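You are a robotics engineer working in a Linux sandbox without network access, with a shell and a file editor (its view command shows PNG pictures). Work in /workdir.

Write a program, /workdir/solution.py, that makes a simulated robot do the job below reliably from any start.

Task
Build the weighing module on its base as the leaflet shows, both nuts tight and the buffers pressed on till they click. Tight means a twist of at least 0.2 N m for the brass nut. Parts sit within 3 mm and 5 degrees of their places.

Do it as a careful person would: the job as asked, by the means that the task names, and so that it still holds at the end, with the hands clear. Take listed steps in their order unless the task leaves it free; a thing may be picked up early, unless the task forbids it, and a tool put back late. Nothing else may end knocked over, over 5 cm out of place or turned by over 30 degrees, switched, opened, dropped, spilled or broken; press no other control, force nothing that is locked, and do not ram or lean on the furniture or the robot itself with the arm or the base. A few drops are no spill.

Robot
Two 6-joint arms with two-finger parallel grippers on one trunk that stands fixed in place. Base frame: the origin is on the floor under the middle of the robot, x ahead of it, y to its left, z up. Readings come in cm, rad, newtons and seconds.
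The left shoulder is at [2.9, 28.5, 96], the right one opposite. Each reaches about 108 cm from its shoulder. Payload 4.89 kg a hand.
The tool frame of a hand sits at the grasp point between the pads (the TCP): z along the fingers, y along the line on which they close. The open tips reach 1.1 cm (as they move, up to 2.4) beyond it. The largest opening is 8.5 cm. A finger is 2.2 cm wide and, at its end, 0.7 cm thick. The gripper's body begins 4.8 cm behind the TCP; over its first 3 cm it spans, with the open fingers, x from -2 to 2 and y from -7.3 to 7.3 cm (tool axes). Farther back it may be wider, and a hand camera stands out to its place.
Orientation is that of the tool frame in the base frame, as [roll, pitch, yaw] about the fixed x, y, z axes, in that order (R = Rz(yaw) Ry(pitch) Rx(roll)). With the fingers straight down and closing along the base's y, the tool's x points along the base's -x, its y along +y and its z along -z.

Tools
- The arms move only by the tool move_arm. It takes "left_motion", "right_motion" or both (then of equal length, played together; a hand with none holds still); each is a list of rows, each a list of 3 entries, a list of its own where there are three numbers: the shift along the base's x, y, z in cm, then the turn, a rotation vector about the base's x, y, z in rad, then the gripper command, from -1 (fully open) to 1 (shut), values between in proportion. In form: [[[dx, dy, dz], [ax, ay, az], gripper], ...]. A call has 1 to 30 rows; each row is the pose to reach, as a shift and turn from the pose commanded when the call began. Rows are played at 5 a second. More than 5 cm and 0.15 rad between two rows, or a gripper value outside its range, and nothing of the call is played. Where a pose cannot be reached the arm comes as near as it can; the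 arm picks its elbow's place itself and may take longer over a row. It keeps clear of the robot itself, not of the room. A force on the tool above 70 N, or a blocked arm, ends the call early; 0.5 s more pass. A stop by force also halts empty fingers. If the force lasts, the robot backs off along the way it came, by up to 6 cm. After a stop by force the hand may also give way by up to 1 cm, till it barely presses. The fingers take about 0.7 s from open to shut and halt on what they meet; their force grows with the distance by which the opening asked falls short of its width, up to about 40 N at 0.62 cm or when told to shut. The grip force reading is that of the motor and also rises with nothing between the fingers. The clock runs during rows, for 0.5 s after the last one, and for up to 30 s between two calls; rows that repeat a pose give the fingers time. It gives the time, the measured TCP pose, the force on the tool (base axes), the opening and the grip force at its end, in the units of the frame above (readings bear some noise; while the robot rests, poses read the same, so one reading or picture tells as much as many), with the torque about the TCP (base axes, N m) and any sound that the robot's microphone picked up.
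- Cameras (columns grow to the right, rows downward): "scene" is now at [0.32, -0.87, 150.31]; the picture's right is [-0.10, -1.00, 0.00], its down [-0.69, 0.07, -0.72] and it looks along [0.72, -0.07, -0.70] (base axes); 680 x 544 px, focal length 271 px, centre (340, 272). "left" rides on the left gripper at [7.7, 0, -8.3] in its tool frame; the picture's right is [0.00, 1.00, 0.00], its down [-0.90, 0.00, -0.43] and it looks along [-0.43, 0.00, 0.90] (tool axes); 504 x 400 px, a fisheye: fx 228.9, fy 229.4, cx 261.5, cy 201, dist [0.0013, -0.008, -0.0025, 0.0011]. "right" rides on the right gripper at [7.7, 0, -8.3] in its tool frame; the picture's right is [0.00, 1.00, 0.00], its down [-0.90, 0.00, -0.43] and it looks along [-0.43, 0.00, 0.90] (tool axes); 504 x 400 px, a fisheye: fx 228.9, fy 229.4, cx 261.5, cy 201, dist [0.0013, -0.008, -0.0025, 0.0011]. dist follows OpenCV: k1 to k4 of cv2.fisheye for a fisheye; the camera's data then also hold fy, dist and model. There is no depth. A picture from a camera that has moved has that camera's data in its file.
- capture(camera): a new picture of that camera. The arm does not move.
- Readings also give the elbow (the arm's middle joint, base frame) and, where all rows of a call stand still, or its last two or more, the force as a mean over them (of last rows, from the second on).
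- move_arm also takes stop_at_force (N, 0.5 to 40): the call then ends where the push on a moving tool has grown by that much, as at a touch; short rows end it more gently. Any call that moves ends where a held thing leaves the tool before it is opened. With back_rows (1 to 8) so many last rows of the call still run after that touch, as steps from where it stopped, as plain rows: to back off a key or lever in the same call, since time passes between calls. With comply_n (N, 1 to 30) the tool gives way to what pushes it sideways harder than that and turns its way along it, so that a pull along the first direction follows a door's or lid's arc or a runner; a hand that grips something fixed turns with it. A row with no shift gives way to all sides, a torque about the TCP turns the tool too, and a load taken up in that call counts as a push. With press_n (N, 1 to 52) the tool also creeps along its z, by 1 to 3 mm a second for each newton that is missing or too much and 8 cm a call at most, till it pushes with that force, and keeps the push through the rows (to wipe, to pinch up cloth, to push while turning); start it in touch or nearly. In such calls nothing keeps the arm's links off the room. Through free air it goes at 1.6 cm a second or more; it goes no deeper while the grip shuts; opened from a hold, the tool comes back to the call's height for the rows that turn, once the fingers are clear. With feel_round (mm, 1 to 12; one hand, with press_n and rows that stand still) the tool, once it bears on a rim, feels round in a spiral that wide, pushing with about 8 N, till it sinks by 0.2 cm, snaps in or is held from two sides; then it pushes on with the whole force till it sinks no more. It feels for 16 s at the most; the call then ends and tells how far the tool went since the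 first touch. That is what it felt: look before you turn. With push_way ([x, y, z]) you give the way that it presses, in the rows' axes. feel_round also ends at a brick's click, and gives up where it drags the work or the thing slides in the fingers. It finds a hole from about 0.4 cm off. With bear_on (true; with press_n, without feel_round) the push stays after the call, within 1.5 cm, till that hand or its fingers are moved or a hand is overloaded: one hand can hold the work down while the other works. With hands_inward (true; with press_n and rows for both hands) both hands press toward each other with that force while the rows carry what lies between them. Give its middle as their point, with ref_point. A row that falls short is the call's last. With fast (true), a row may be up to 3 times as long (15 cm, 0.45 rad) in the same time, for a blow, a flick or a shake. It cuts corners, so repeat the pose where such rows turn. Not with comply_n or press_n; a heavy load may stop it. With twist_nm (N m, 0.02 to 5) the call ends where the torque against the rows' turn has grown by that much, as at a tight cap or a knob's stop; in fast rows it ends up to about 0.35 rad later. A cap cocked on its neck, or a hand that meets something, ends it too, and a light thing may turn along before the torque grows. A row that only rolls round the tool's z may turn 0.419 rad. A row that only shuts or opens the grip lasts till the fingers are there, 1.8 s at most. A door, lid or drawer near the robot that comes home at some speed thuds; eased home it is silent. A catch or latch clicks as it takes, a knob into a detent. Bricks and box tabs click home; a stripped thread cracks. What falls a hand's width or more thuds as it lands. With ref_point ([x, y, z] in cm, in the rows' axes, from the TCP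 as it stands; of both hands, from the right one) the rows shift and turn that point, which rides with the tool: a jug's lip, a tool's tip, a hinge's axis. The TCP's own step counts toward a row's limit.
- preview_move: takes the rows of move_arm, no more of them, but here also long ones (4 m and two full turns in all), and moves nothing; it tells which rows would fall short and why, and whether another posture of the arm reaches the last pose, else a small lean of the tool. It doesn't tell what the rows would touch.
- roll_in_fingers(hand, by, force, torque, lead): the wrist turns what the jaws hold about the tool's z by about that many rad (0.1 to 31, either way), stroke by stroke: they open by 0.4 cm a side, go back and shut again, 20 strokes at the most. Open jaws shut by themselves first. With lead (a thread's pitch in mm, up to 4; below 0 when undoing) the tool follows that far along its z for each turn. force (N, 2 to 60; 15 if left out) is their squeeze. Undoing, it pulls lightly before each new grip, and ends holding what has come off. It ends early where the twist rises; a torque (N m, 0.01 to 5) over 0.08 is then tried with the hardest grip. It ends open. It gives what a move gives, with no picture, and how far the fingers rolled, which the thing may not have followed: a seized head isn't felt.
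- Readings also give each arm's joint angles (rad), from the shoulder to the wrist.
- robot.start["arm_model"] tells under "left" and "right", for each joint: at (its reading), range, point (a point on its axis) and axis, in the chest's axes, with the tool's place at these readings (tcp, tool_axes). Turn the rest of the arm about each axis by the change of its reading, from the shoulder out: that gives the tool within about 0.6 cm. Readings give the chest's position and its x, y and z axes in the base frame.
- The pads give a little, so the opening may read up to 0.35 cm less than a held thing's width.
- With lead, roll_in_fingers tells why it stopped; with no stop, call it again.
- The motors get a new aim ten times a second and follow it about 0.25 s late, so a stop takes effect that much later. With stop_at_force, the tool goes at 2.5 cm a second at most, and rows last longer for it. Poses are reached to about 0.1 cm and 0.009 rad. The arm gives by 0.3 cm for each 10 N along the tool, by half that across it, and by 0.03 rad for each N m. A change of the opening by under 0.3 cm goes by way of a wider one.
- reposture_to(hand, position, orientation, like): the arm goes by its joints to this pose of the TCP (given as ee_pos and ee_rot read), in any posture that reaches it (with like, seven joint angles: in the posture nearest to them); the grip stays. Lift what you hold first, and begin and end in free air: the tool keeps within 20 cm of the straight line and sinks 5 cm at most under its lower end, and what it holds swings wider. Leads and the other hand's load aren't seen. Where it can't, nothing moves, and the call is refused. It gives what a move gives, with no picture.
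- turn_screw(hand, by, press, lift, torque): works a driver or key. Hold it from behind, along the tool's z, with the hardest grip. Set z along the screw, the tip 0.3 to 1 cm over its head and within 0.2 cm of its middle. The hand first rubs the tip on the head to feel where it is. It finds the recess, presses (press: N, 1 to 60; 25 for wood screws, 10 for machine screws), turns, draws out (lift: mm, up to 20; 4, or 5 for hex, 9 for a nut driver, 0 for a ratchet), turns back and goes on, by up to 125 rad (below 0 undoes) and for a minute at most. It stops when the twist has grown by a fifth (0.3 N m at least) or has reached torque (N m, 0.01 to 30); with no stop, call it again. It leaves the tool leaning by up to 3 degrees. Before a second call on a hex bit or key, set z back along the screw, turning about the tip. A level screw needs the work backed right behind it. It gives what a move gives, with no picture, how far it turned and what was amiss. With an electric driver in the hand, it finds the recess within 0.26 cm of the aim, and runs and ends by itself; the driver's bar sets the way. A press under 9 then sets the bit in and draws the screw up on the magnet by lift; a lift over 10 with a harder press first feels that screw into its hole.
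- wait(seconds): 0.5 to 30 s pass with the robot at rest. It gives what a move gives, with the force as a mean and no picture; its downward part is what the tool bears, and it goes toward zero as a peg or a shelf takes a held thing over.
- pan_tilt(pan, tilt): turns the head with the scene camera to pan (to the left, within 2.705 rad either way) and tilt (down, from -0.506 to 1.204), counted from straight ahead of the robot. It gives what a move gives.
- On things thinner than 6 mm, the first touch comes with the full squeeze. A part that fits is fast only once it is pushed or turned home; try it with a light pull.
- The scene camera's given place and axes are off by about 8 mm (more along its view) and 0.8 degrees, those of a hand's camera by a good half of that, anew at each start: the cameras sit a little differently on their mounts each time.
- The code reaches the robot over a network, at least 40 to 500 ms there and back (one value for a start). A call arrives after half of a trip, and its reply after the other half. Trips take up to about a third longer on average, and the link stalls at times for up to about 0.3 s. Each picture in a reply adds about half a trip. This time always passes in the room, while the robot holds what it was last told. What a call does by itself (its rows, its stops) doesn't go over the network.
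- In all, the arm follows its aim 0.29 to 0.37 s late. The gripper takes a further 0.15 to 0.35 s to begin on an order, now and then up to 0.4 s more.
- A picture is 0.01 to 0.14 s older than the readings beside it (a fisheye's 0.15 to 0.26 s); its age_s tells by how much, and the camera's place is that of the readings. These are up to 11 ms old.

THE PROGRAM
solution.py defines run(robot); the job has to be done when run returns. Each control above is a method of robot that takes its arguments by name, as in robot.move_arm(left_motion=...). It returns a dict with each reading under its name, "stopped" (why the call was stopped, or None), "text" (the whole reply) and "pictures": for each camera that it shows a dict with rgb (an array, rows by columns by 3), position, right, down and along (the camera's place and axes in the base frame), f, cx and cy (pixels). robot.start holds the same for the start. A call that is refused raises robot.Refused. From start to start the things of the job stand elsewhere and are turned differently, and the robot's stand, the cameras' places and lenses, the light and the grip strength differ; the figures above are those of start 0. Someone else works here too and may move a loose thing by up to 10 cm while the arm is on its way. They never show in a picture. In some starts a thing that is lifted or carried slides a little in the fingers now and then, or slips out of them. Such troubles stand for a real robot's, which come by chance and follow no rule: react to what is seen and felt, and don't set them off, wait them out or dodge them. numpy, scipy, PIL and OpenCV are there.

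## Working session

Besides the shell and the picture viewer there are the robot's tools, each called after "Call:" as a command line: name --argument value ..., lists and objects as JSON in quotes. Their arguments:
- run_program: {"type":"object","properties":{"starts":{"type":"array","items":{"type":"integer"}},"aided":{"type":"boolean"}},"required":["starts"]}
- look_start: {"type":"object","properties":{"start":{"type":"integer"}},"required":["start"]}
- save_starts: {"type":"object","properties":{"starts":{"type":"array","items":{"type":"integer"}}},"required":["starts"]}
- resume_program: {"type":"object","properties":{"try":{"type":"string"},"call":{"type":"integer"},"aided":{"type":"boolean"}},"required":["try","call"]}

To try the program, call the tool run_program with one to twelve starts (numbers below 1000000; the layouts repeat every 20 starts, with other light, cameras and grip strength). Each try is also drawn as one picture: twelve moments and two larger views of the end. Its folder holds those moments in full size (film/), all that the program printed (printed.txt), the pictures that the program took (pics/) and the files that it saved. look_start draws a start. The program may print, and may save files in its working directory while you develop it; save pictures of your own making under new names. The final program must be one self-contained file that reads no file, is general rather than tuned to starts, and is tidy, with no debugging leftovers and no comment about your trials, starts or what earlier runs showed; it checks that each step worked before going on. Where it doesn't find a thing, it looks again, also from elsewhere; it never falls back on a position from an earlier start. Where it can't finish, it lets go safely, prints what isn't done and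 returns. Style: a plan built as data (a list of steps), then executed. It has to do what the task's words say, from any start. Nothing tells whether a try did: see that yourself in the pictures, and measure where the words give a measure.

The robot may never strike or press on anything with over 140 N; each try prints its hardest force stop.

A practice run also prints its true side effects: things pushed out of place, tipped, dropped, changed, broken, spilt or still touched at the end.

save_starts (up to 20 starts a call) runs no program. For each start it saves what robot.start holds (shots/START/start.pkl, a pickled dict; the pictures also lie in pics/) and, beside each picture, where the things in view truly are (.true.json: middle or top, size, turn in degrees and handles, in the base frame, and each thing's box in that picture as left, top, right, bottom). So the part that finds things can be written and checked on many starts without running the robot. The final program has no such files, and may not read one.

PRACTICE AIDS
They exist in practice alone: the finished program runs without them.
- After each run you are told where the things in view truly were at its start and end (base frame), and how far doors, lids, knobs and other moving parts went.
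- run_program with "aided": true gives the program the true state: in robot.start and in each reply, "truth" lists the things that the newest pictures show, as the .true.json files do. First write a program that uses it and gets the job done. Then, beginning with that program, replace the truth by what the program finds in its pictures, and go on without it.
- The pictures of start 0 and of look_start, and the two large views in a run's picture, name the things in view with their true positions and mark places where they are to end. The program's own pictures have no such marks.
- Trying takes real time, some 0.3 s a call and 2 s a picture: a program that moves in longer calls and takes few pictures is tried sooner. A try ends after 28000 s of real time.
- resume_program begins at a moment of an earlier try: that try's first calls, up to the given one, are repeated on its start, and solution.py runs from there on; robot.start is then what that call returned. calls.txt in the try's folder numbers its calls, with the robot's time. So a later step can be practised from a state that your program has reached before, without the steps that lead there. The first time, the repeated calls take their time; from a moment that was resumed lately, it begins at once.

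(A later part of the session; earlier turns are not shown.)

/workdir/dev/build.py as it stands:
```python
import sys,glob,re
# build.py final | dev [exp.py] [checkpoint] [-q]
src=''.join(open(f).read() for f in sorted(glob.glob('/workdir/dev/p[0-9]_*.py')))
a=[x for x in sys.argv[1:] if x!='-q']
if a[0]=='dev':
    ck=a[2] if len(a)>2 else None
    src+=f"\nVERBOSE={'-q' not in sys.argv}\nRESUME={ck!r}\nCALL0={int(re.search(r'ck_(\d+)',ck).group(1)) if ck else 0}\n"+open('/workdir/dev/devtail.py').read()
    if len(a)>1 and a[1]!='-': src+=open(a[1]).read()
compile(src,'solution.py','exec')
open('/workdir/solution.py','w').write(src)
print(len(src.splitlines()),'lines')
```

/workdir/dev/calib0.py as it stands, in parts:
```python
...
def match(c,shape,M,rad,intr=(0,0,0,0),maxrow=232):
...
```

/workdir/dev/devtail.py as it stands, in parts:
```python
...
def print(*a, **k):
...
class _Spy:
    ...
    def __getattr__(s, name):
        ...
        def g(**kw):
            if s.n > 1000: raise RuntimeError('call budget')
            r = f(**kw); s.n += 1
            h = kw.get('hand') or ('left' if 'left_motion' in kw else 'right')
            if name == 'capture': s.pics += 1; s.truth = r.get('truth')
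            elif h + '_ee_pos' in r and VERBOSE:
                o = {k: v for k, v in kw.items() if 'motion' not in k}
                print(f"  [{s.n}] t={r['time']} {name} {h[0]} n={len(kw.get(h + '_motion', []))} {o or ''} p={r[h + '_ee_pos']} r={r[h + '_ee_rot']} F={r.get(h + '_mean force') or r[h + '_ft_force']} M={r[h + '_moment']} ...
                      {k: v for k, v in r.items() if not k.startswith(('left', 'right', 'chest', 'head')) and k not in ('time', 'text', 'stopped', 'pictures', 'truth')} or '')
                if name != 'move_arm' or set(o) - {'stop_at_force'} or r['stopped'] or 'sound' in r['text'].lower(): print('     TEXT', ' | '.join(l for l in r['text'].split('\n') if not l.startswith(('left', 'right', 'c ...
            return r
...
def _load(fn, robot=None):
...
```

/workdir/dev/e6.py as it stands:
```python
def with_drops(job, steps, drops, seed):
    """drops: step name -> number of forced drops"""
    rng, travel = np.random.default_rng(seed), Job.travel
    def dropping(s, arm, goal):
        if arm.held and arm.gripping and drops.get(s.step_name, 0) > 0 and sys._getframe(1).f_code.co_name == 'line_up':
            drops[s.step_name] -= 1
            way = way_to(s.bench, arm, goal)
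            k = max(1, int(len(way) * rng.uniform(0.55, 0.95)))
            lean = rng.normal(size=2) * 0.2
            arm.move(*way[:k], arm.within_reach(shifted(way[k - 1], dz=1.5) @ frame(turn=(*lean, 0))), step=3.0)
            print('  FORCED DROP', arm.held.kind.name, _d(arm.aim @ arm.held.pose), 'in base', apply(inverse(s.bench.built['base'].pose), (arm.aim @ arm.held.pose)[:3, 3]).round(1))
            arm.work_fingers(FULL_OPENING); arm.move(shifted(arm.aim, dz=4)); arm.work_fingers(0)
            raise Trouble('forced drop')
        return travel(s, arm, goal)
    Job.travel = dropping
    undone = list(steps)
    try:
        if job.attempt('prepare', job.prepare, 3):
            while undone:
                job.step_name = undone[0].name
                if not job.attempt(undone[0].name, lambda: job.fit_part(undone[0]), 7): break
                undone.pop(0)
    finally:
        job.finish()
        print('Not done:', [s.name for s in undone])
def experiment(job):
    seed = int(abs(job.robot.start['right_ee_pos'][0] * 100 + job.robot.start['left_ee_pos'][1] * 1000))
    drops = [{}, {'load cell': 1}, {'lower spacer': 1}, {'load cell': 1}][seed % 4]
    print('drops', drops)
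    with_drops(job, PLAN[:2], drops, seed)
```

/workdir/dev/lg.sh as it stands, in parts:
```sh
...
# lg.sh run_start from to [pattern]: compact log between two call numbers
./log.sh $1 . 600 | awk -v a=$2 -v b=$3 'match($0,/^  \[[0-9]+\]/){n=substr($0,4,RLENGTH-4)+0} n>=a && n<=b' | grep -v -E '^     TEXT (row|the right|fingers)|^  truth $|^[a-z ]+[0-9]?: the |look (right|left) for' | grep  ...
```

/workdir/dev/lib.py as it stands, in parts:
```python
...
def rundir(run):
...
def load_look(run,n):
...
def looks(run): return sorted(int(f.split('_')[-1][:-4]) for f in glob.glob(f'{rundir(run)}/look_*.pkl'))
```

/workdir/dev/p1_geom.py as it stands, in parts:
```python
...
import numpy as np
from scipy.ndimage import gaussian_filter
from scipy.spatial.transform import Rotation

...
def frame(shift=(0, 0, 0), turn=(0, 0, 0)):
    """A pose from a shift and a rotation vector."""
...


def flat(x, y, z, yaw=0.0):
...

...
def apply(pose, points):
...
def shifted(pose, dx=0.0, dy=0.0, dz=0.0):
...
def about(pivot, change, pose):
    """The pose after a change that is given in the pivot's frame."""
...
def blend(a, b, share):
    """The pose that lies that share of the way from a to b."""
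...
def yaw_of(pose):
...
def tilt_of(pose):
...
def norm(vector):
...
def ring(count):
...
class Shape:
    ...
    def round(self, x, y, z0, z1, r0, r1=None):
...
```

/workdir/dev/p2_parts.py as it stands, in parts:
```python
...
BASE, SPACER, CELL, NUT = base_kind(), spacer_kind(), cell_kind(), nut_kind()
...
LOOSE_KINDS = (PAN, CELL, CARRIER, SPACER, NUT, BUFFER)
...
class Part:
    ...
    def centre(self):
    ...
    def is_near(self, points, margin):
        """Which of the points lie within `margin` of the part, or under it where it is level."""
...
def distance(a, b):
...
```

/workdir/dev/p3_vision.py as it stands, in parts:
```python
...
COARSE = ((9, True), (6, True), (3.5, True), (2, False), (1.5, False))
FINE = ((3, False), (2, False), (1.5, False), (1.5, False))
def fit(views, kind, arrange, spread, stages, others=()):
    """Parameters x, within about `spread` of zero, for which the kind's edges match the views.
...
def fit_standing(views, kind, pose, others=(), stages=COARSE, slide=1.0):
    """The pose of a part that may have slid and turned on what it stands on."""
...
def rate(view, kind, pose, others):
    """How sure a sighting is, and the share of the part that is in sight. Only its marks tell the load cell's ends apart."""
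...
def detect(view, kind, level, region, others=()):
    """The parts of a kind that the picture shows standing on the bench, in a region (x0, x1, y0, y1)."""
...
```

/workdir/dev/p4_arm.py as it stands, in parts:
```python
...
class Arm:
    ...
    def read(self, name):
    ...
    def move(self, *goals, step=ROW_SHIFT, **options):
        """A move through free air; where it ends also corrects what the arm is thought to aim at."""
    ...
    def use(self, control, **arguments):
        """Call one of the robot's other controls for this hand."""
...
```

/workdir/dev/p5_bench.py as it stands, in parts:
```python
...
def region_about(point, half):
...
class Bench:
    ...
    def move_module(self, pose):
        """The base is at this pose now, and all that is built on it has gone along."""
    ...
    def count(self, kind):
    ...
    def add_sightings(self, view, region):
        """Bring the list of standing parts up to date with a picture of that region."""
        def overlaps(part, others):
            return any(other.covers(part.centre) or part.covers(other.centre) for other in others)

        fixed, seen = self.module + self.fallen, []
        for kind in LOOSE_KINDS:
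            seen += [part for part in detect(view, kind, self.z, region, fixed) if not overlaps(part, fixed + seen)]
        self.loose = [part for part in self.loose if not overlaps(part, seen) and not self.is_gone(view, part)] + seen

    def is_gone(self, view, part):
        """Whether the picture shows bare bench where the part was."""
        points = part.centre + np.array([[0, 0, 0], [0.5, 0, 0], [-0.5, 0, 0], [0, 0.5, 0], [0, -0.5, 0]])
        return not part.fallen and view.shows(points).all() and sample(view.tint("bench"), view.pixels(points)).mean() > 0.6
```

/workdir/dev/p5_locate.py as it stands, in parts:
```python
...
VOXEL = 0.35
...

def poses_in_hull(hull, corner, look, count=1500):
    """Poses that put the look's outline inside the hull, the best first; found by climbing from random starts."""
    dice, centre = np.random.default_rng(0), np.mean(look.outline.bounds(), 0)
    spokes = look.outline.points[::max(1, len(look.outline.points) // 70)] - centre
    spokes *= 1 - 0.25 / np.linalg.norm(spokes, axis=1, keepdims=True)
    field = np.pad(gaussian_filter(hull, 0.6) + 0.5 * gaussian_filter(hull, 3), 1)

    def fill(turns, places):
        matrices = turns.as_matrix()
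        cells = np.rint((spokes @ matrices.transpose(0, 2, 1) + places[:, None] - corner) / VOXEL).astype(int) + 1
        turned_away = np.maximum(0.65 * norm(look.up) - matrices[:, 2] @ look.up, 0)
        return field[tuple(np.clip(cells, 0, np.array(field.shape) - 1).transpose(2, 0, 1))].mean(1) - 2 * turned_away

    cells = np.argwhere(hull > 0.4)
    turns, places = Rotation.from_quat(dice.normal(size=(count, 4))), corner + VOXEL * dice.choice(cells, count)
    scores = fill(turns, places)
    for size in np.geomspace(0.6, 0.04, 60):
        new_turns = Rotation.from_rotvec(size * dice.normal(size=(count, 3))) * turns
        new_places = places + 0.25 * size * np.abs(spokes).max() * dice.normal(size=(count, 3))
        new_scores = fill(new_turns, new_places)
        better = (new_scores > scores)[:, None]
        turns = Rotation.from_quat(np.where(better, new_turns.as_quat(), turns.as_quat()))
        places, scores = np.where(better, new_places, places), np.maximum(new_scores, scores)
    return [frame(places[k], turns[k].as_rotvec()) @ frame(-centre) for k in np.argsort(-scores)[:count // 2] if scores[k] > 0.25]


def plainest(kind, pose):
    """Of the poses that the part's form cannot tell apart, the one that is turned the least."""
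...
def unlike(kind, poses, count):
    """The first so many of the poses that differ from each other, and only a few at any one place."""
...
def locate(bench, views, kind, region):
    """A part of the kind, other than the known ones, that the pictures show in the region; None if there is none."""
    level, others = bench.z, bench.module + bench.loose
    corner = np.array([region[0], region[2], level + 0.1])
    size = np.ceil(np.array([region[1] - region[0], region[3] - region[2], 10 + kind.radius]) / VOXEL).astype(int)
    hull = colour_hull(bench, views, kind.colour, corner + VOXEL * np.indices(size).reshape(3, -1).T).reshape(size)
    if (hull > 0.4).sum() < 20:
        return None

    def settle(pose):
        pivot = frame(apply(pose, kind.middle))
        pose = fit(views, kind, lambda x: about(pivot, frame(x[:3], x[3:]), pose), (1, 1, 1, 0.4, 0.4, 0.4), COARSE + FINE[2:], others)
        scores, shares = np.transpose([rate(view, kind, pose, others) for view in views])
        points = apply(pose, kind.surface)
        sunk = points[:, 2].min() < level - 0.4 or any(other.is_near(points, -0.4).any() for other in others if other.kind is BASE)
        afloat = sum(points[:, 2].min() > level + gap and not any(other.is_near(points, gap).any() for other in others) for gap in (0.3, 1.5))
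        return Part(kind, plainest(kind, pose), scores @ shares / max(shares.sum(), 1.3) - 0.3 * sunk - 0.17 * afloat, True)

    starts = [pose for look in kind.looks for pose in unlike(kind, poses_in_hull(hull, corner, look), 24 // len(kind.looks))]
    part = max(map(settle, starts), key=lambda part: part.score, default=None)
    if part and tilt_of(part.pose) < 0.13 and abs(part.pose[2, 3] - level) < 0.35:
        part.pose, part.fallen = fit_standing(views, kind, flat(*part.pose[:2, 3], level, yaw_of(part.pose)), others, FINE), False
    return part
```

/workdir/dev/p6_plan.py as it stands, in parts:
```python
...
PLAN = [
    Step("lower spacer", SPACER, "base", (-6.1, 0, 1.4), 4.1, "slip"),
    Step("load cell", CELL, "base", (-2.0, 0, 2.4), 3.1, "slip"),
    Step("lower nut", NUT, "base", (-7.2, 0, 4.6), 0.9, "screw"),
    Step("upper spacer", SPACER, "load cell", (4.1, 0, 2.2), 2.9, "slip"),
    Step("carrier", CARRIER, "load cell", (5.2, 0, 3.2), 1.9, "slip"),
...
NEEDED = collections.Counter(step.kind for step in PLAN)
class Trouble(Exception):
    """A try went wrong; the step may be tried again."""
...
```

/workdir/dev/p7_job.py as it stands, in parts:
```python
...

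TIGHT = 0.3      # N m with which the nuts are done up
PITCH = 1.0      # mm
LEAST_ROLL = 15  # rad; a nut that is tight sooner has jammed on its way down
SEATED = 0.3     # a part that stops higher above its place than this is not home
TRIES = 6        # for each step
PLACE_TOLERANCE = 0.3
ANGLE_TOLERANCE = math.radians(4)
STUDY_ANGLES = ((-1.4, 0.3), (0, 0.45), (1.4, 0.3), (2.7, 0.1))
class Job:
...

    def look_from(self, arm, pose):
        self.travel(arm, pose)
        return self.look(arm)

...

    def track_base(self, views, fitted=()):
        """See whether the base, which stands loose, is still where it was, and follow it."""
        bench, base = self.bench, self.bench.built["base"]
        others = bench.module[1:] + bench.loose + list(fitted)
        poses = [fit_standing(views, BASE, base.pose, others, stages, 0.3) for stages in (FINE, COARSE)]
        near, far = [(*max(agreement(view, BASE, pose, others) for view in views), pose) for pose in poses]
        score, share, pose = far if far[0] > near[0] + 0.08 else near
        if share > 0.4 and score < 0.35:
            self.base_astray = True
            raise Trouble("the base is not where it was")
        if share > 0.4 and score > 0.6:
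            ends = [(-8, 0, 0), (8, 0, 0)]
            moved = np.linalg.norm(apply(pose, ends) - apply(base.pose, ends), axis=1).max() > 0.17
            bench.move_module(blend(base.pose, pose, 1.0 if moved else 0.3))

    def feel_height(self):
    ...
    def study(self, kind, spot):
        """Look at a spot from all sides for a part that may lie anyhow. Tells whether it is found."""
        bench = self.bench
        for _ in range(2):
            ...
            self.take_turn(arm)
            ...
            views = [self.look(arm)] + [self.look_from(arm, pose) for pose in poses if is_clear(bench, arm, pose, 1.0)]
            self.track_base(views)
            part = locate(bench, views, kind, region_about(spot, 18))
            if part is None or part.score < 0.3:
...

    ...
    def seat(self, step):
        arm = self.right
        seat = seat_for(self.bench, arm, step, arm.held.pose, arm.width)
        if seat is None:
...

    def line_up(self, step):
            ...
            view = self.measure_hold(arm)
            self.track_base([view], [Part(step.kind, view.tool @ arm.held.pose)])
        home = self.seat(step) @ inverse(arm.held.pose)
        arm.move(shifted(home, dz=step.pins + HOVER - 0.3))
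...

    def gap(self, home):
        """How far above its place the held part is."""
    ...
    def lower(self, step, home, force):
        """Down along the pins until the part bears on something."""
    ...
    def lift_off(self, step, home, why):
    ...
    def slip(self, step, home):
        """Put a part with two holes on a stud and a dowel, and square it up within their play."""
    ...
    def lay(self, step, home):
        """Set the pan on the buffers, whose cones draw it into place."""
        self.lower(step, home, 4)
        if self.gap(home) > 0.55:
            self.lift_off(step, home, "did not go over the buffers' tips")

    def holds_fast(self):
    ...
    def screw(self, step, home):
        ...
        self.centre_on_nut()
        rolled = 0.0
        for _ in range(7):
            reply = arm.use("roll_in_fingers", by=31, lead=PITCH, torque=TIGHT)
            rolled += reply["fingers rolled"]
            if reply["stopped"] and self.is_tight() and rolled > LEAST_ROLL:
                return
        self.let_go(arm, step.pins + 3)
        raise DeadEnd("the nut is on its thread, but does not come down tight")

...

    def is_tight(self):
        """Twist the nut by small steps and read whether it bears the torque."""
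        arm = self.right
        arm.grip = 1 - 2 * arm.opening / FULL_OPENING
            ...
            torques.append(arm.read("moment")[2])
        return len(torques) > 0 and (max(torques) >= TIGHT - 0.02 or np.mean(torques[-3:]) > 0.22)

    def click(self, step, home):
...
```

```bash
cd /workdir; f(){ grep -E "^  \[($2)\] t" runs/019_start$1/log.txt | sed -E 's/move_arm //; s/ g=[0-9.]+//; s/.hand.: .right., .by.: 31, .lead.: 1.0, .torque.: 0.3//; s/ t=[0-9.]+//; s/the twist at the wrist rose to the torque asked for/TWIST/; s/, /,/g' | cut -c1-170; echo; }; f 16 '27[7-9]|28[0-2]'; f 24 '10[6-9]|11[0-9]|12[0-4]';  f 22 '10[0-9]|11[0-9]|12[0-4]' | tail -22; grep -h -c crack runs/019_*/log.txt | paste -sd' '
```

```text
  [277] roll_in_fingers r n=0 {} p=[85.14,-14.23,83.38] r=[-3.142,-0.028,3.129] F=[0.08,-0.02,0.07] M=[-0.02,-0.02,0.01] w=4.09 TWIST {'fingers rolled': 2.583,'strokes': 
  [278] r n=2  p=[85.14,-14.23,83.39] r=[-3.142,-0.028,3.129] F=[-0.07,0.08,0.06] M=[0.06,-0.01,-0.05] w=2.64  
  [279] r n=2  p=[85.14,-14.23,83.39] r=[-3.142,-0.028,3.114] F=[-0.6,0.5,-0.3] M=[-0.02,-0.03,0.33] w=2.64  
  [280] r n=2  p=[85.14,-14.23,83.39] r=[-3.142,-0.028,3.103] F=[-0.18,-0.14,0.14] M=[-0.01,0.0,-0.02] w=3.88  
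  [281] r n=6  p=[85.11,-14.25,84.89] r=[-3.142,-0.028,3.103] F=[-0.11,-0.2,-0.37] M=[-0.01,0.0,0.0] w=3.88  
  [282] r n=4  p=[85.2,-14.22,87.18] r=[-3.142,-0.028,3.103] F=[-0.31,-0.15,0.09] M=[0.0,0.0,-0.01] w=3.88  

  [106] roll_in_fingers r n=0 {} p=[85.15,-3.81,81.57] r=[-3.137,-0.006,-2.969] F=[0.0,0.28,0.17] M=[-0.04,0.01,0.01] w=4.04 TWIST {'fingers rolled': 3.63,'strokes': 4}
  [107] r n=2  p=[85.15,-3.8,81.58] r=[-3.137,-0.006,-2.969] F=[-0.14,0.24,-0.13] M=[0.12,0.06,-0.03] w=2.61  
  [108] r n=2  p=[85.15,-3.81,81.58] r=[-3.138,-0.005,-2.993] F=[-0.6,0.2,0.0] M=[0.06,0.0,0.25] w=2.62  
  [109] r n=2  p=[85.15,-3.81,81.58] r=[-3.138,-0.005,-3.023] F=[0.3,0.2,1.3] M=[0.13,0.01,0.19] w=2.62  
  [110] r n=2  p=[85.15,-3.81,81.58] r=[-3.138,-0.005,-3.053] F=[-0.3,0.4,-0.2] M=[-0.02,-0.01,0.2] w=2.62  
  [111] r n=2  p=[85.15,-3.81,81.57] r=[-3.138,-0.007,-3.082] F=[-0.2,-1.0,-0.1] M=[0.03,0.0,0.2] w=2.68  
  [112] r n=2  p=[85.15,-3.81,81.57] r=[-3.14,-0.007,-3.115] F=[0.8,-0.1,0.0] M=[-0.1,0.05,0.24] w=2.68  
  [113] r n=2  p=[85.15,-3.8,81.57] r=[-3.14,-0.007,3.138] F=[-0.7,0.4,-0.2] M=[-0.01,-0.04,0.22] w=2.68  
  [114] r n=2  p=[85.15,-3.8,81.57] r=[-3.14,-0.007,3.112] F=[-1.0,0.3,0.0] M=[0.04,0.0,0.13] w=2.68  
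  [115] r n=2  p=[85.14,-3.79,81.57] r=[-3.133,-0.009,3.08] F=[0.0,0.0,0.5] M=[0.15,0.02,0.08] w=2.68  
  [116] r n=2  p=[85.18,-3.8,81.57] r=[-3.135,-0.009,3.047] F=[-0.7,2.8,0.0] M=[0.0,0.04,0.12] w=2.68  
  [117] r n=2  p=[85.17,-3.8,81.57] r=[-3.136,-0.002,3.021] F=[0.4,2.4,-0.8] M=[0.0,0.05,0.2] w=2.68  
  [118] r n=2  p=[85.15,-3.8,81.56] r=[-3.14,-0.002,2.988] F=[-0.7,2.2,0.3] M=[0.06,0.02,0.14] w=2.68  
  [119] r n=2  p=[85.13,-3.8,81.56] r=[-3.138,-0.002,2.955] F=[0.0,3.7,-0.2] M=[0.07,0.01,0.08] w=2.68  
  [120] roll_in_fingers r n=0 {} p=[85.25,-3.72,81.57] r=[3.139,-0.01,-2.04] F=[0.22,-0.02,0.03] M=[0.0,0.0,-0.02] w=4.08 TWIST {'fingers rolled': 4.276,'strokes': 7}
  [121] r n=2  p=[85.25,-3.72,81.57] r=[3.138,-0.01,-2.038] F=[-0.06,-0.07,0.06] M=[-0.08,-0.14,0.08] w=2.61  
  [122] r n=2  p=[85.25,-3.72,81.57] r=[3.138,-0.01,-2.066] F=[-0.6,0.9,1.4] M=[-0.01,0.0,0.28] w=2.61  
  [123] r n=2  p=[85.25,-3.72,81.57] r=[3.138,-0.01,-2.07] F=[0.16,0.09,-0.03] M=[0.01,0.01,-0.03] w=3.91  
  [124] r n=6  p=[85.17,-3.7,83.02] r=[3.138,-0.01,-2.07] F=[0.05,0.04,0.07] M=[0.03,-0.03,-0.01] w=3.91  

  [100] r n=3  p=[85.11,-3.77,82.97] r=[3.138,0.004,-0.628] F=[0.41,0.17,-0.62] M=[0.01,0.02,0.0] w=2.67  
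  [102] r n=3  p=[85.09,-3.89,82.77] r=[3.138,0.004,-0.628] F=[0.14,0.29,-0.65] M=[-0.02,-0.04,0.02] w=2.67  
  [103] r n=15 {'stop_at_force': 6} p=[85.17,-3.84,81.91] r=[-3.142,-0.003,-0.628] F=[-0.1,1.7,-0.1] M=[0.07,-0.05,0.05] w=2.67 stopped in row 9 (right hand): the force o
  [104] r n=21 {'press_n': 5,'twist_nm': 0.15} p=[85.17,-3.85,81.86] r=[3.139,0.006,2.927] F=[3.1,1.6,5.5] M=[0.0,-0.01,0.01] w=2.67  
  [105] r n=16 {'press_n': 5,'twist_nm': 0.15} p=[85.17,-3.82,81.85] r=[3.14,-0.002,0.845] F=[-1.4,0.2,2.5] M=[-0.01,0.03,-0.01] w=2.67  
  [106] r n=9 {'stop_at_force': 6} p=[85.17,-3.82,81.85] r=[3.138,-0.002,0.845] F=[-0.9,-0.9,-0.5] M=[-0.04,0.01,-0.02] w=2.67 stopped in row 9 (right hand): the force on
  [107] roll_in_fingers r n=0 {} p=[85.18,-3.81,81.61] r=[3.129,0.011,0.852] F=[-0.06,0.07,-0.04] M=[0.01,0.0,-0.03] w=4.11  {'fingers rolled': 15.708,'strokes': 6}
  [108] roll_in_fingers r n=0 {} p=[85.15,-3.83,81.37] r=[3.128,0.007,0.85] F=[0.37,0.18,0.04] M=[0.01,0.0,0.02] w=4.11  {'fingers rolled': 15.708,'strokes': 6}
  [109] roll_in_fingers r n=0 {} p=[85.22,-3.78,81.35] r=[-3.135,-0.009,-2.445] F=[0.2,0.34,0.0] M=[0.01,0.0,-0.01] w=4.04  {'fingers rolled': 6.877,'strokes': 8}
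  [110] roll_in_fingers r n=0 {} p=[85.1,-3.82,81.36] r=[3.138,-0.007,-0.417] F=[-0.09,0.21,-0.01] M=[0.01,0.01,-0.02] w=4.06 TWIST {'fingers rolled': 4.049,'strokes': 7}
  [111] r n=2  p=[85.09,-3.82,81.36] r=[3.138,-0.007,-0.417] F=[-0.07,-0.07,0.13] M=[0.12,-0.09,0.05] w=2.64  
  [112] r n=2  p=[85.09,-3.82,81.36] r=[3.138,-0.007,-0.438] F=[-1.0,-0.9,1.6] M=[-0.01,0.04,0.31] w=2.64  
  [113] r n=2  p=[85.09,-3.82,81.36] r=[3.138,-0.007,-0.448] F=[-0.03,-0.14,0.14] M=[-0.01,0.03,-0.01] w=3.89  
  [114] r n=6  p=[85.11,-3.8,82.89] r=[3.138,-0.007,-0.448] F=[0.03,0.11,0.32] M=[0.01,0.03,-0.02] w=3.89  
  [115] r n=4  p=[85.01,-3.77,85.16] r=[3.138,-0.007,-0.448] F=[-0.22,-0.13,-0.03] M=[-0.03,-0.01,-0.04] w=3.89  
  [117] r n=17  p=[85.99,-1.16,89.58] r=[-3.141,-0.001,-1.944] F=[-0.22,-0.03,0.24] M=[0.01,-0.03,0.02] w=3.89  
  [119] r n=13  p=[71.3,-8.83,81.41] r=[3.14,0.004,-2.306] F=[0.55,0.37,-0.39] M=[0.01,0.0,0.01] w=3.89  
  [120] r n=2  p=[71.3,-8.83,81.41] r=[3.14,0.004,-2.306] F=[0.03,0.03,-0.16] M=[-0.02,0.0,0.02] w=4.9  
  [122] r n=3  p=[71.16,-8.71,81.51] r=[3.14,0.003,-2.314] F=[-0.42,-0.06,0.39] M=[-0.01,0.01,0.01] w=4.9  
  [123] r n=16 {'stop_at_force': 8} p=[70.93,-8.58,76.57] r=[-3.14,-0.005,-2.314] F=[0.09,-0.16,-0.22] M=[0.01,0.02,0.04] w=4.9  

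0 0 0 0 0 0 0 0 0 0 0 0
```

```bash
cd /workdir/dev; cat > t21.py <<'E'
exec(open("lib.py").read())
import sys
for s in (15,16,17,18,19,20,21,22,23,24,26,27):
    run=f'19_{s}'; prev=None
    for n in looks(run):
        pic,name,job,why=_load(f'{rundir(run)}/look_{n}.pkl')
        if not job.bench.loose or n<36: continue
        b=job.bench
        cnt={k.name:b.count(k)+sum(1 for a in (job.left,job.right) if a.held and a.held.kind.name==k.name)+sum(p.kind is k for p in b.astray)-NEEDED[k] for k in LOOSE_KINDS}
        cnt={k:v for k,v in cnt.items() if v}
        if cnt!=(prev[1] if prev else {}) and why in('sight',): print(run,n,why,'after',prev and prev[0],cnt)
        if why=='sight': prev=(n,cnt)
E
python t21.py
```

```text
19_18 72 sight after 69 {'pan buffer': -1}
19_18 141 sight after 137 {}
19_19 232 sight after 205 {'weighing pan': -1, 'load cell': 1}
19_19 337 sight after 296 {}
19_21 205 sight after 202 {'weighing pan': -1, 'load cell': 1}
19_21 299 sight after 296 {}
19_23 341 sight after 338 {'load cell': 1}
19_27 92 sight after 71 {'load cell': 1}
19_27 150 sight after 147 {}
```

```bash
cd /workdir/dev; rm -rf bak19; mkdir bak19; cp p[0-9]_*.py bak19/; python - <<'E'
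def sub(fn,old,new):
    s=open(fn).read(); assert s.count(old)==1,(fn,old); open(fn,'w').write(s.replace(old,new))
# sightings
sub('p5_bench.py','''        for kind in LOOSE_KINDS:
            seen += [part for part in detect(view, kind, self.z, region, fixed) if not overlaps(part, fixed + seen)]
''','''        for kind in LOOSE_KINDS:
            if sum(part.kind is kind for part in self.module) < NEEDED[kind]:
                for part in detect(view, kind, self.z, region, fixed):
                    surer = [other for other in self.loose if other.kind is not kind and other.score > part.score]
                    if not overlaps(part, fixed + seen + surer):
                        seen.append(part)
''')
# locate
sub('p1_geom.py','from scipy.ndimage import gaussian_filter\n','from scipy import ndimage\n')
sub('p5_locate.py','''def poses_in_hull(hull, corner, look, count=1500):
    """Poses that put the look's outline inside the hull, the best first; found by climbing from random starts."""
''','''def patches_of(hull):
    """The cells of each of the hull's separate patches, the largest first."""
    labels, count = ndimage.label(ndimage.binary_dilation(hull > 0.4, iterations=2))
    patches = (np.argwhere((labels == k + 1) & (hull > 0.4)) for k in range(count))
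    return sorted((cells for cells in patches if len(cells) >= 20), key=len, reverse=True)


def poses_in_hull(hull, corner, cells, look, count=1500):
    """Poses that put the look's outline inside the hull, the best first; found by climbing from random starts in these cells."""
''')
sub('p5_locate.py','np.pad(gaussian_filter(hull, 0.6) + 0.5 * gaussian_filter(hull, 3), 1)','np.pad(ndimage.gaussian_filter(hull, 0.6) + 0.5 * ndimage.gaussian_filter(hull, 3), 1)')
sub('p5_locate.py','''        cells = np.rint((spokes @ matrices.transpose(0, 2, 1) + places[:, None] - corner) / VOXEL).astype(int) + 1
''','''        taken = np.rint((spokes @ matrices.transpose(0, 2, 1) + places[:, None] - corner) / VOXEL).astype(int) + 1
''')
sub('p5_locate.py','np.clip(cells, 0, np.array(field.shape) - 1)','np.clip(taken, 0, np.array(field.shape) - 1)')
sub('p5_locate.py','''    cells = np.argwhere(hull > 0.4)
    turns, places''','''    turns, places''')
s=open('p5_locate.py').read()
s=s[:s.index('    if (hull > 0.4).sum() < 20:')]+'''
    def judged(pose, fallen):
        scores, shares = np.transpose([rate(view, kind, pose, others) for view in views])
        points = apply(pose, kind.surface)
        sunk = points[:, 2].min() < level - 0.4 or any(other.is_near(points, -0.4).any() for other in others if other.kind is BASE)
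        afloat = sum(points[:, 2].min() > level + gap and not any(other.is_near(points, gap).any() for other in others) for gap in (0.3, 1.5))
        return Part(kind, plainest(kind, pose), scores @ shares / max(shares.sum(), 1.3) - 0.3 * sunk - 0.17 * afloat, fallen)

    def settled(pose):
        pivot = frame(apply(pose, kind.middle))
        return fit(views, kind, lambda x: about(pivot, frame(x[:3], x[3:]), pose), (1, 1, 1, 0.4, 0.4, 0.4), COARSE + FINE[2:], others)

    starts = [pose for cells in patches_of(hull)[:4] for look in kind.looks
              for pose in unlike(kind, poses_in_hull(hull, corner, cells, look), 24 // len(kind.looks))]
    part = max((judged(settled(pose), True) for pose in starts), key=lambda part: part.score, default=None)
    if part and tilt_of(part.pose) < 0.4 and part.centre[2] < level + kind.middle[2] + 0.6:
        standing = judged(fit_standing(views, kind, flat(*part.pose[:2, 3], level, yaw_of(part.pose)), others), False)
        if standing.score > part.score - (0.15 if tilt_of(part.pose) < 0.1 else 0.03):
            return standing
    return part


'''
open('p5_locate.py','w').write(s)
# base tracking
sub('p7_job.py','''    def track_base(self, views, fitted=()):
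        """See whether the base, which stands loose, is still where it was, and follow it."""
''','''    def track_base(self, views, doubt, fitted=()):
        """See whether the base, which stands loose, is still where it was; follow it where it has gone by more than `doubt`."""
''')
sub('p7_job.py','''            moved = np.linalg.norm(apply(pose, ends) - apply(base.pose, ends), axis=1).max() > 0.17
            bench.move_module(blend(base.pose, pose, 1.0 if moved else 0.3))
''','''            moved = np.linalg.norm(apply(pose, ends) - apply(base.pose, ends), axis=1).max()
            bench.move_module(blend(base.pose, pose, 1.0 if moved > doubt else 0.3 if moved < 0.2 else 0.0))
''')
sub('p7_job.py','''            self.track_base(views)
            part = locate''','''            self.track_base(views, 1.0)
            part = locate''')
sub('p7_job.py','''        self.track_base(views)
        part = bench.built.pop''','''        self.track_base(views, 0.2)
        part = bench.built.pop''')
sub('p7_job.py','''        arm = self.right
        for move, height in''','''        arm, taken = self.right, self.right.held.centre
        for move, height in''')
sub('p7_job.py','''            self.track_base([view], [Part(step.kind, view.tool @ arm.held.pose)])
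''','''            if step.kind.period == 0 and norm(arm.held.centre - taken) > 0.5:
                raise Trouble(f"the {step.kind.name} has slid in the fingers")
            self.track_base([view], 0.5, [Part(step.kind, view.tool @ arm.held.pose)])
''')
sub('p7_job.py','''        self.lower(step, home, 4)
        if self.gap(home) > 0.55:
            self.lift_off(step, home, "did not go over the buffers' tips")
''','''        for aside in (np.zeros(3), *(0.3 * ring(6))):
            self.lower(step, shifted(home, *aside), 4)
            if self.gap(home) < 0.55:
                return
            self.right.move(shifted(self.right.aim, dz=0.5), step=0.3)
        self.lift_off(step, home, "did not go over the buffers' tips")
''')
sub('p7_job.py','''        rolled = 0.0
        for _ in range(7):
            reply = arm.use("roll_in_fingers", by=31, lead=PITCH, torque=TIGHT)
            rolled += reply["fingers rolled"]
            if reply["stopped"] and self.is_tight() and rolled > LEAST_ROLL:
                return
''','''        rolled, twists = 0.0, []
        for _ in range(9):
            reply = arm.use("roll_in_fingers", by=31, lead=PITCH, torque=TIGHT)
            rolled += reply["fingers rolled"]
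            if rolled > LEAST_ROLL and (reply["stopped"] or reply["fingers rolled"] < 2 * reply["strokes"]):
                twists.append(self.twist_borne())
                if max(twists) >= TIGHT - 0.02 or sum(twist > TIGHT_ENOUGH for twist in twists) >= 3:
                    return
''')
sub('p7_job.py','''    def is_tight(self):
        """Twist the nut by small steps and read whether it bears the torque."""
''','''    def twist_borne(self):
        """Twist the nut by small steps; gives the most that it bears before it turns or the pads slip."""
''')
sub('p7_job.py','''        return len(torques) > 0 and (max(torques) >= TIGHT - 0.02 or np.mean(torques[-3:]) > 0.22)
''','''        return max(torques, default=0)
''')
sub('p7_job.py','''TIGHT = 0.3      # N m with which the nuts are done up
PITCH = 1.0      # mm
LEAST_ROLL = 15  # rad; a nut that is tight sooner has jammed on its way down
SEATED = 0.3     # a part that stops higher above its place than this is not home
TRIES = 6        # for each step
''','''TIGHT = 0.3          # N m with which the nuts are done up
TIGHT_ENOUGH = 0.22  # where the pads cannot give that much
PITCH = 1.0          # mm
LEAST_ROLL = 15      # rad; a nut that is tight sooner has jammed on its way down
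SEATED = 0.3         # a part that stops higher above its place than this is not home
TRIES = 8            # for each step
''')
E
cat t10.py | head -50; sed -i 's/poses_in_hull.*//' t20.py; python t19.py | tail -2
```

```text
exec(open('/workdir/dev/lib.py').read())
ims=[]
for run,ns,kind,spot,ref in (('16_7',(75,78,80,83),CELL,(76,2),75),('16_12',(75,81,83,86),CELL,(76,14),75),('17_7',(65,68,71),SPACER,(84,-8),65),('17_7',(525,528,533,535),BUFFER,(83,-6),94)):
    L=[load_look(run,n) for n in ns]; V=[l[0] for l in L]; b=load_look(run,ref)[1].bench
    others=b.module+(b.loose if kind is not BUFFER else [])
    if kind is BUFFER:
        bb=b.built['base']
        for st in PLAN[:6]: b.built[st.name]=Part(st.kind,place_of(b,st))
        others=b.module
    b.map_out([load_look(run,n)[0] for n in looks(run)[:5]]); b.loose=[p for p in b.loose if p in others and p.kind is not CELL]
    t=time.time(); p=locate(b,V,kind,region_about(spot,18))
    print(run,kind.name,'%.1fs'%(time.time()-t),p and (p.centre.round(2),_d(p.pose),p.pose[2,:3].round(2),round(p.score,2),p.fallen), b.z)
    if p: ims+=[draw(v,[p],z=2,pad=25) for v in V[:3]]
sheet(ims,3)
(array([ 72.765, -19.642,  75.57 ]), np.float64(0.895640578922319), False, '(72.76,-19.64,74.02) yaw 0.0 tilt 0.0')
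[array([0.64, 1.  ]), array([0.7, 1. ]), array([0.67, 1.  ]), array([0.65, 1.  ]), array([0.77, 1.  ])]
```

```bash
cd /workdir/dev; python - <<'E'
s=open('p5_locate.py').read()
old=s[s.index('    if part and tilt_of(part.pose) < 0.4'):]
new='''    if part and tilt_of(part.pose) < 0.4:
        standing = judged(fit_standing(views, kind, flat(*part.pose[:2, 3], level, yaw_of(part.pose)), others), False)
        if standing.score > part.score - 0.03 or (tilt_of(part.pose) < 0.13 and abs(part.pose[2, 3] - level) < 0.35):
            return standing
    return part


'''
open('p5_locate.py','w').write(s.replace(old,new))
E
cat > t22.py <<'E'
exec(open("lib.py").read())
import sys,re
from multiprocessing import Pool
def one(a):
    run,ns=a
    L=[load_look(run,n) for n in ns]; job=L[-1][1]; b=job.bench
    if not b.astray: return f'{run} {ns[0]} no astray'
    kind=b.astray[0].kind; spot=apply(L[0][0].tool,(0,0,15))
    t=time.time(); p=locate(b,[l[0] for l in L],kind,region_about(spot,18))
    T=getattr(job,'truth',None) or []; T=T['things'] if isinstance(T,dict) else T
    T=[t_ for t_ in T if t_['name']==kind.name and 'centre' in t_]
    tr=min(T,key=lambda t_:distance(t_['centre'],p.centre)) if T and p else None
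    return f"{run} {ns[0]} {kind.name} {time.time()-t:.0f}s "+(f"{p.centre.round(1)} tilt {math.degrees(tilt_of(p.pose)):.0f} s{p.score:.2f} {'fallen' if p.fallen else 'stands'}" if p else 'None')+(f" | true {tr['centre']} tilt {tr.get('tilt')}" if tr else '')
A=[]
for d in sorted(sum((glob.glob(f'/workdir/runs/{int(r):03d}_start*') for r in sys.argv[1:]),[])):
    run=re.sub(r'.*/0*(\d+)_start',r'\1_',d); cur=None
    for l in open(d+'/log.txt'):
        m=re.match(r'  \[(\d+)\] look \w+ for (\w+)',l)
        if m and m.group(2)=='study': cur=[int(m.group(1))]; A.append((run,cur))
        elif m and m.group(2)=='look_from' and cur and len(cur)<5: cur.append(int(m.group(1)))
        elif m or l.startswith('  study'): cur=None
with Pool(4) as P:
    for r in P.imap(one,A): print(r)
E
nproc; python t22.py 18 19; python t10.py
```

```text
2
18_0 80 load cell 64s [ 78.3 -10.8  78.3] tilt 12 s1.16 fallen | true [78.2, -10.8, 78.2] tilt 13
18_1 80 load cell 60s [76.2 -8.  73.7] tilt 178 s0.78 fallen | true [76.2, -7.9, 76.5] tilt 0
18_1 98 load cell 58s [ 73.7 -13.   73.7] tilt 180 s0.84 fallen | true [73.8, -12.9, 76.5] tilt 0
18_12 80 load cell 55s [82.1 -0.4 75.6] tilt 90 s0.88 fallen | true [82.1, -0.4, 75.5] tilt 90
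18_12 109 load cell 59s [80.4  5.9 73.7] tilt 178 s0.88 fallen | true [80.4, 5.8, 76.5] tilt 0
18_13 56 spacer block 9s [82.2 -8.2 74.5] tilt 0 s0.93 stands | true [82.2, -8.1, 74.5] tilt 0
18_2 54 spacer block 19s [81.6 -4.  75.9] tilt 1 s0.92 fallen | true [81.6, -4.1, 75.9] tilt 0
18_2 123 load cell 52s [73.7 -4.3 76.6] tilt 0 s0.96 stands | true [73.7, -4.3, 76.5] tilt 0
18_6 56 spacer block 8s [79.8  2.7 74.5] tilt 0 s0.92 stands | true [79.7, 2.7, 74.5] tilt 180
18_6 66 spacer block 16s [71.7 15.2 74.5] tilt 0 s0.92 stands | true [71.6, 15.2, 74.5] tilt 0
18_7 81 load cell 63s [ 81.6 -10.5  77. ] tilt 89 s0.88 fallen | true [81.6, -10.5, 76.9] tilt 90
18_7 109 load cell 51s [73.1 10.  76.6] tilt 0 s1.02 stands | true [73.2, 10.0, 76.5] tilt 0
18_8 56 spacer block 7s [80.8  0.1 74.5] tilt 0 s0.90 stands | true [80.7, 0.0, 74.5] tilt 180
19_16 135 spacer block 7s [89.   6.2 74.5] tilt 0 s0.79 stands
19_16 145 spacer block 7s [89.   6.2 74.5] tilt 0 s0.84 stands
19_16 209 pan carrier 40s [80.6  8.1 75. ] tilt 0 s0.87 stands
19_17 98 brass nut 7s [ 76.  -41.9  74.8] tilt 0 s0.93 stands
19_17 125 brass nut 7s [ 76.4 -41.9  75.4] tilt 91 s0.82 fallen
19_17 324 pan buffer 23s [ 72.8 -19.6  75.6] tilt 0 s0.89 stands
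19_17 334 pan buffer 17s [ 72.7 -19.5  75.6] tilt 0 s0.82 stands
19_17 357 pan buffer 23s [ 72.8 -19.6  75.6] tilt 0 s0.89 stands
19_17 367 pan buffer 14s [ 72.7 -19.6  75.6] tilt 0 s0.83 stands
19_17 377 pan buffer 19s [ 72.6 -19.6  75.6] tilt 0 s0.80 stands
19_17 388 pan buffer 14s [ 72.7 -19.6  75.6] tilt 0 s0.82 stands
19_17 398 pan buffer 14s [ 72.7 -19.6  75.6] tilt 0 s0.84 stands
19_17 408 pan buffer 13s [ 72.6 -19.6  75.6] tilt 0 s0.82 stands
19_17 418 pan buffer 19s [ 72.7 -19.5  75.6] tilt 0 s0.82 stands
19_17 428 pan buffer 15s [ 72.6 -19.6  75.6] tilt 0 s0.82 stands
19_17 439 pan buffer 10s [ 72.8 -19.5  75.6] tilt 0 s0.82 stands
19_17 449 pan buffer 15s [ 72.7 -19.5  75.6] tilt 0 s0.82 stands
19_17 462 pan buffer 7s [85.6 -2.2 76.2] tilt 130 s0.39 fallen
19_17 474 pan buffer 15s [ 72.6 -19.6  75.6] tilt 0 s0.80 stands
19_19 325 no astray
19_20 54 spacer block 6s [82.1 -3.8 76. ] tilt 1 s0.84 fallen
19_23 235 pan buffer 9s [ 72.  -35.4  74.9] tilt 92 s0.90 fallen
19_23 263 pan buffer 8s [ 70.6 -34.   75.6] tilt 0 s0.94 stands
16_7 load cell 18.4s (array([74.72,  6.98, 75.58]), '(75.68,4.62,75.53) yaw 21.7 tilt 88.8', array([ 0.01, -1.  ,  0.02]), np.float64(0.93), True) 74.02026727347585
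16_12 load cell 18.9s (array([71.56, 14.98, 75.45]), '(73.09,17.01,75.65) yaw 143.0 tilt 94.5', array([ 0.  , -1.  , -0.08]), np.float64(0.87), True) 74.03026727887385
17_7 spacer block 2.2s (array([ 81.34, -11.58,  75.96]), '(81.35,-11.60,75.46) yaw -121.1 tilt 2.3', array([0.01, 0.04, 1.  ]), np.float64(0.88), True) 74.02026727211312
17_7 pan buffer 6.6s (array([ 80.65, -19.24,  81.36]), '(80.59,-19.10,82.90) yaw -66.4 tilt 174.4', array([-0.1,  0. , -1. ]), np.float64(0.81), True) 74.02026727211312
```

```bash
cd /workdir/dev; python - <<'E'
s=open('p5_locate.py').read()
old=s[s.index('    def settled(pose):'):]
new='''    def settled(pose):
        pivot = frame(apply(pose, kind.middle))
        return judged(fit(views, kind, lambda x: about(pivot, frame(x[:3], x[3:]), pose), (1, 1, 1, 0.4, 0.4, 0.4), COARSE + FINE[2:], others), True)

    def best(parts, count):
        return sorted(parts, key=lambda part: -part.score)[:count]

    found = best((settled(pose) for cells in patches_of(hull)[:4] for look in kind.looks
                  for pose in unlike(kind, poses_in_hull(hull, corner, cells, look), 20 // len(kind.looks))), 3)
    if not found:
        return None
    flipped = [about(part.pose @ frame((0, 0, kind.waist)), frame(turn=math.pi * axis), part.pose) for part in found for axis in np.eye(3)]
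    part, = best(found + [settled(pose) for pose in flipped], 1)
    standing = judged(fit_standing(views, kind, flat(*part.centre[:2], level, yaw_of(part.pose)), others), False)
    upright = tilt_of(part.pose) < 0.13 and abs(part.pose[2, 3] - level) < 0.35
    return standing if upright or standing.score > part.score - 0.03 else part


'''
open('p5_locate.py','w').write(s.replace(old,new))
E
sed -i 's/Pool(4)/Pool(2)/; s/^with Pool/A=[a for a in A if not (a[0]=="19_17" and 330<a[1][0]<470)]\nwith Pool/' t22.py; export OMP_NUM_THREADS=1; timeout 570 python t22.py 18 19
```

```text
18_0 80 load cell 32s [ 78.3 -10.8  78.3] tilt 12 s1.16 fallen | true [78.2, -10.8, 78.2] tilt 13
18_1 80 load cell 31s [76.1 -7.9 76.6] tilt 0 s1.04 stands | true [76.2, -7.9, 76.5] tilt 0
18_1 98 load cell 29s [ 73.7 -13.   76.6] tilt 0 s1.11 stands | true [73.8, -12.9, 76.5] tilt 0
18_12 80 load cell 27s [82.1 -0.4 75.6] tilt 90 s0.88 fallen | true [82.1, -0.4, 75.5] tilt 90
18_12 109 load cell 28s [80.4  5.8 76.6] tilt 0 s1.12 stands | true [80.4, 5.8, 76.5] tilt 0
18_13 56 spacer block 5s [82.2 -8.2 74.5] tilt 0 s0.93 stands | true [82.2, -8.1, 74.5] tilt 0
18_2 54 spacer block 9s [81.6 -4.  75.9] tilt 1 s0.92 fallen | true [81.6, -4.1, 75.9] tilt 0
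18_2 123 load cell 26s [73.7 -4.3 76.6] tilt 0 s1.21 stands | true [73.7, -4.3, 76.5] tilt 0
18_6 56 spacer block 5s [79.8  2.7 74.5] tilt 0 s0.92 stands | true [79.7, 2.7, 74.5] tilt 180
18_6 66 spacer block 8s [71.7 15.2 74.5] tilt 0 s0.92 stands | true [71.6, 15.2, 74.5] tilt 0
18_7 81 load cell 31s [ 81.6 -10.5  77. ] tilt 89 s0.88 fallen | true [81.6, -10.5, 76.9] tilt 90
18_7 109 load cell 27s [73.1 10.  76.6] tilt 0 s1.02 stands | true [73.2, 10.0, 76.5] tilt 0
18_8 56 spacer block 5s [80.8  0.1 74.5] tilt 0 s0.90 stands | true [80.7, 0.0, 74.5] tilt 180
19_16 135 spacer block 5s [89.   6.2 74.5] tilt 0 s0.79 stands
19_16 145 spacer block 5s [89.   6.2 74.5] tilt 0 s0.84 stands
19_16 209 pan carrier 23s [80.6  8.1 75. ] tilt 0 s0.87 stands
19_17 98 brass nut 5s [ 76.  -41.9  74.8] tilt 0 s0.93 stands
19_17 125 brass nut 5s [ 76.4 -41.9  75.4] tilt 91 s0.82 fallen
19_17 324 pan buffer 10s [ 72.8 -19.6  75.6] tilt 0 s0.90 stands
19_17 474 pan buffer 12s [ 72.6 -19.6  75.6] tilt 0 s0.79 stands
19_19 325 no astray
19_20 54 spacer block 5s [82.1 -3.8 76. ] tilt 2 s0.85 fallen
19_23 235 pan buffer 7s [ 72.  -35.4  74.9] tilt 92 s0.90 fallen
19_23 263 pan buffer 6s [ 70.6 -34.   75.6] tilt 0 s0.94 stands
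```

```bash
cd /workdir/dev; python - <<'E'
s=open('e6.py').read()
s=s[:s.index('def experiment')].replace('undone[0]), 7)','undone[0]), TRIES + 1)')+'''def experiment(job):
    seed = int(abs(job.robot.start['right_ee_pos'][0] * 100 + job.robot.start['left_ee_pos'][1] * 1000))
    drops = [{'lower nut': 1, 'carrier': 1, 'buffer 2': 1}, {'upper nut': 1, 'buffer 1': 1, 'pan': 1},
             {'upper spacer': 1, 'buffer 3': 1, 'buffer 4': 1}, {'lower nut': 1, 'upper nut': 1, 'pan': 1}][seed % 4]
    print('drops', drops)
    with_drops(job, PLAN, drops, seed)
'''
open('e7.py','w').write(s)
E
sed -i 's/s.n > 1000/s.n > 1300/' devtail.py; timeout 500 python t4.py 2>&1 | tail -3 | cut -c1-250; python build.py dev e7.py
```

```text
17 blo0.2 cel0.0 nut0.0 blo0.2 [l0.4 w3.0>80,8] car0.0 nut0.0 buf0.0 buf0.0 buf0.0 buf0.0 pan0.0 3s
18 blo0.3 cel0.0 nut0.0 [l0.3 w3.0>83,6] blo0.0 [l0.0 w3.0>80,8] car0.0 nut0.0 buf0.0 buf0.0 buf0.0 buf0.0 pan0.0 3s
19 blo0.0 cel0.0 nut0.0 blo0.0 [l0.0 w3.0>80,8] car0.0 [r0.3 w2.65>93,-27] nut0.0 buf0.0 buf0.0 buf0.0 buf0.0 pan0.0 2s
2133 lines
```

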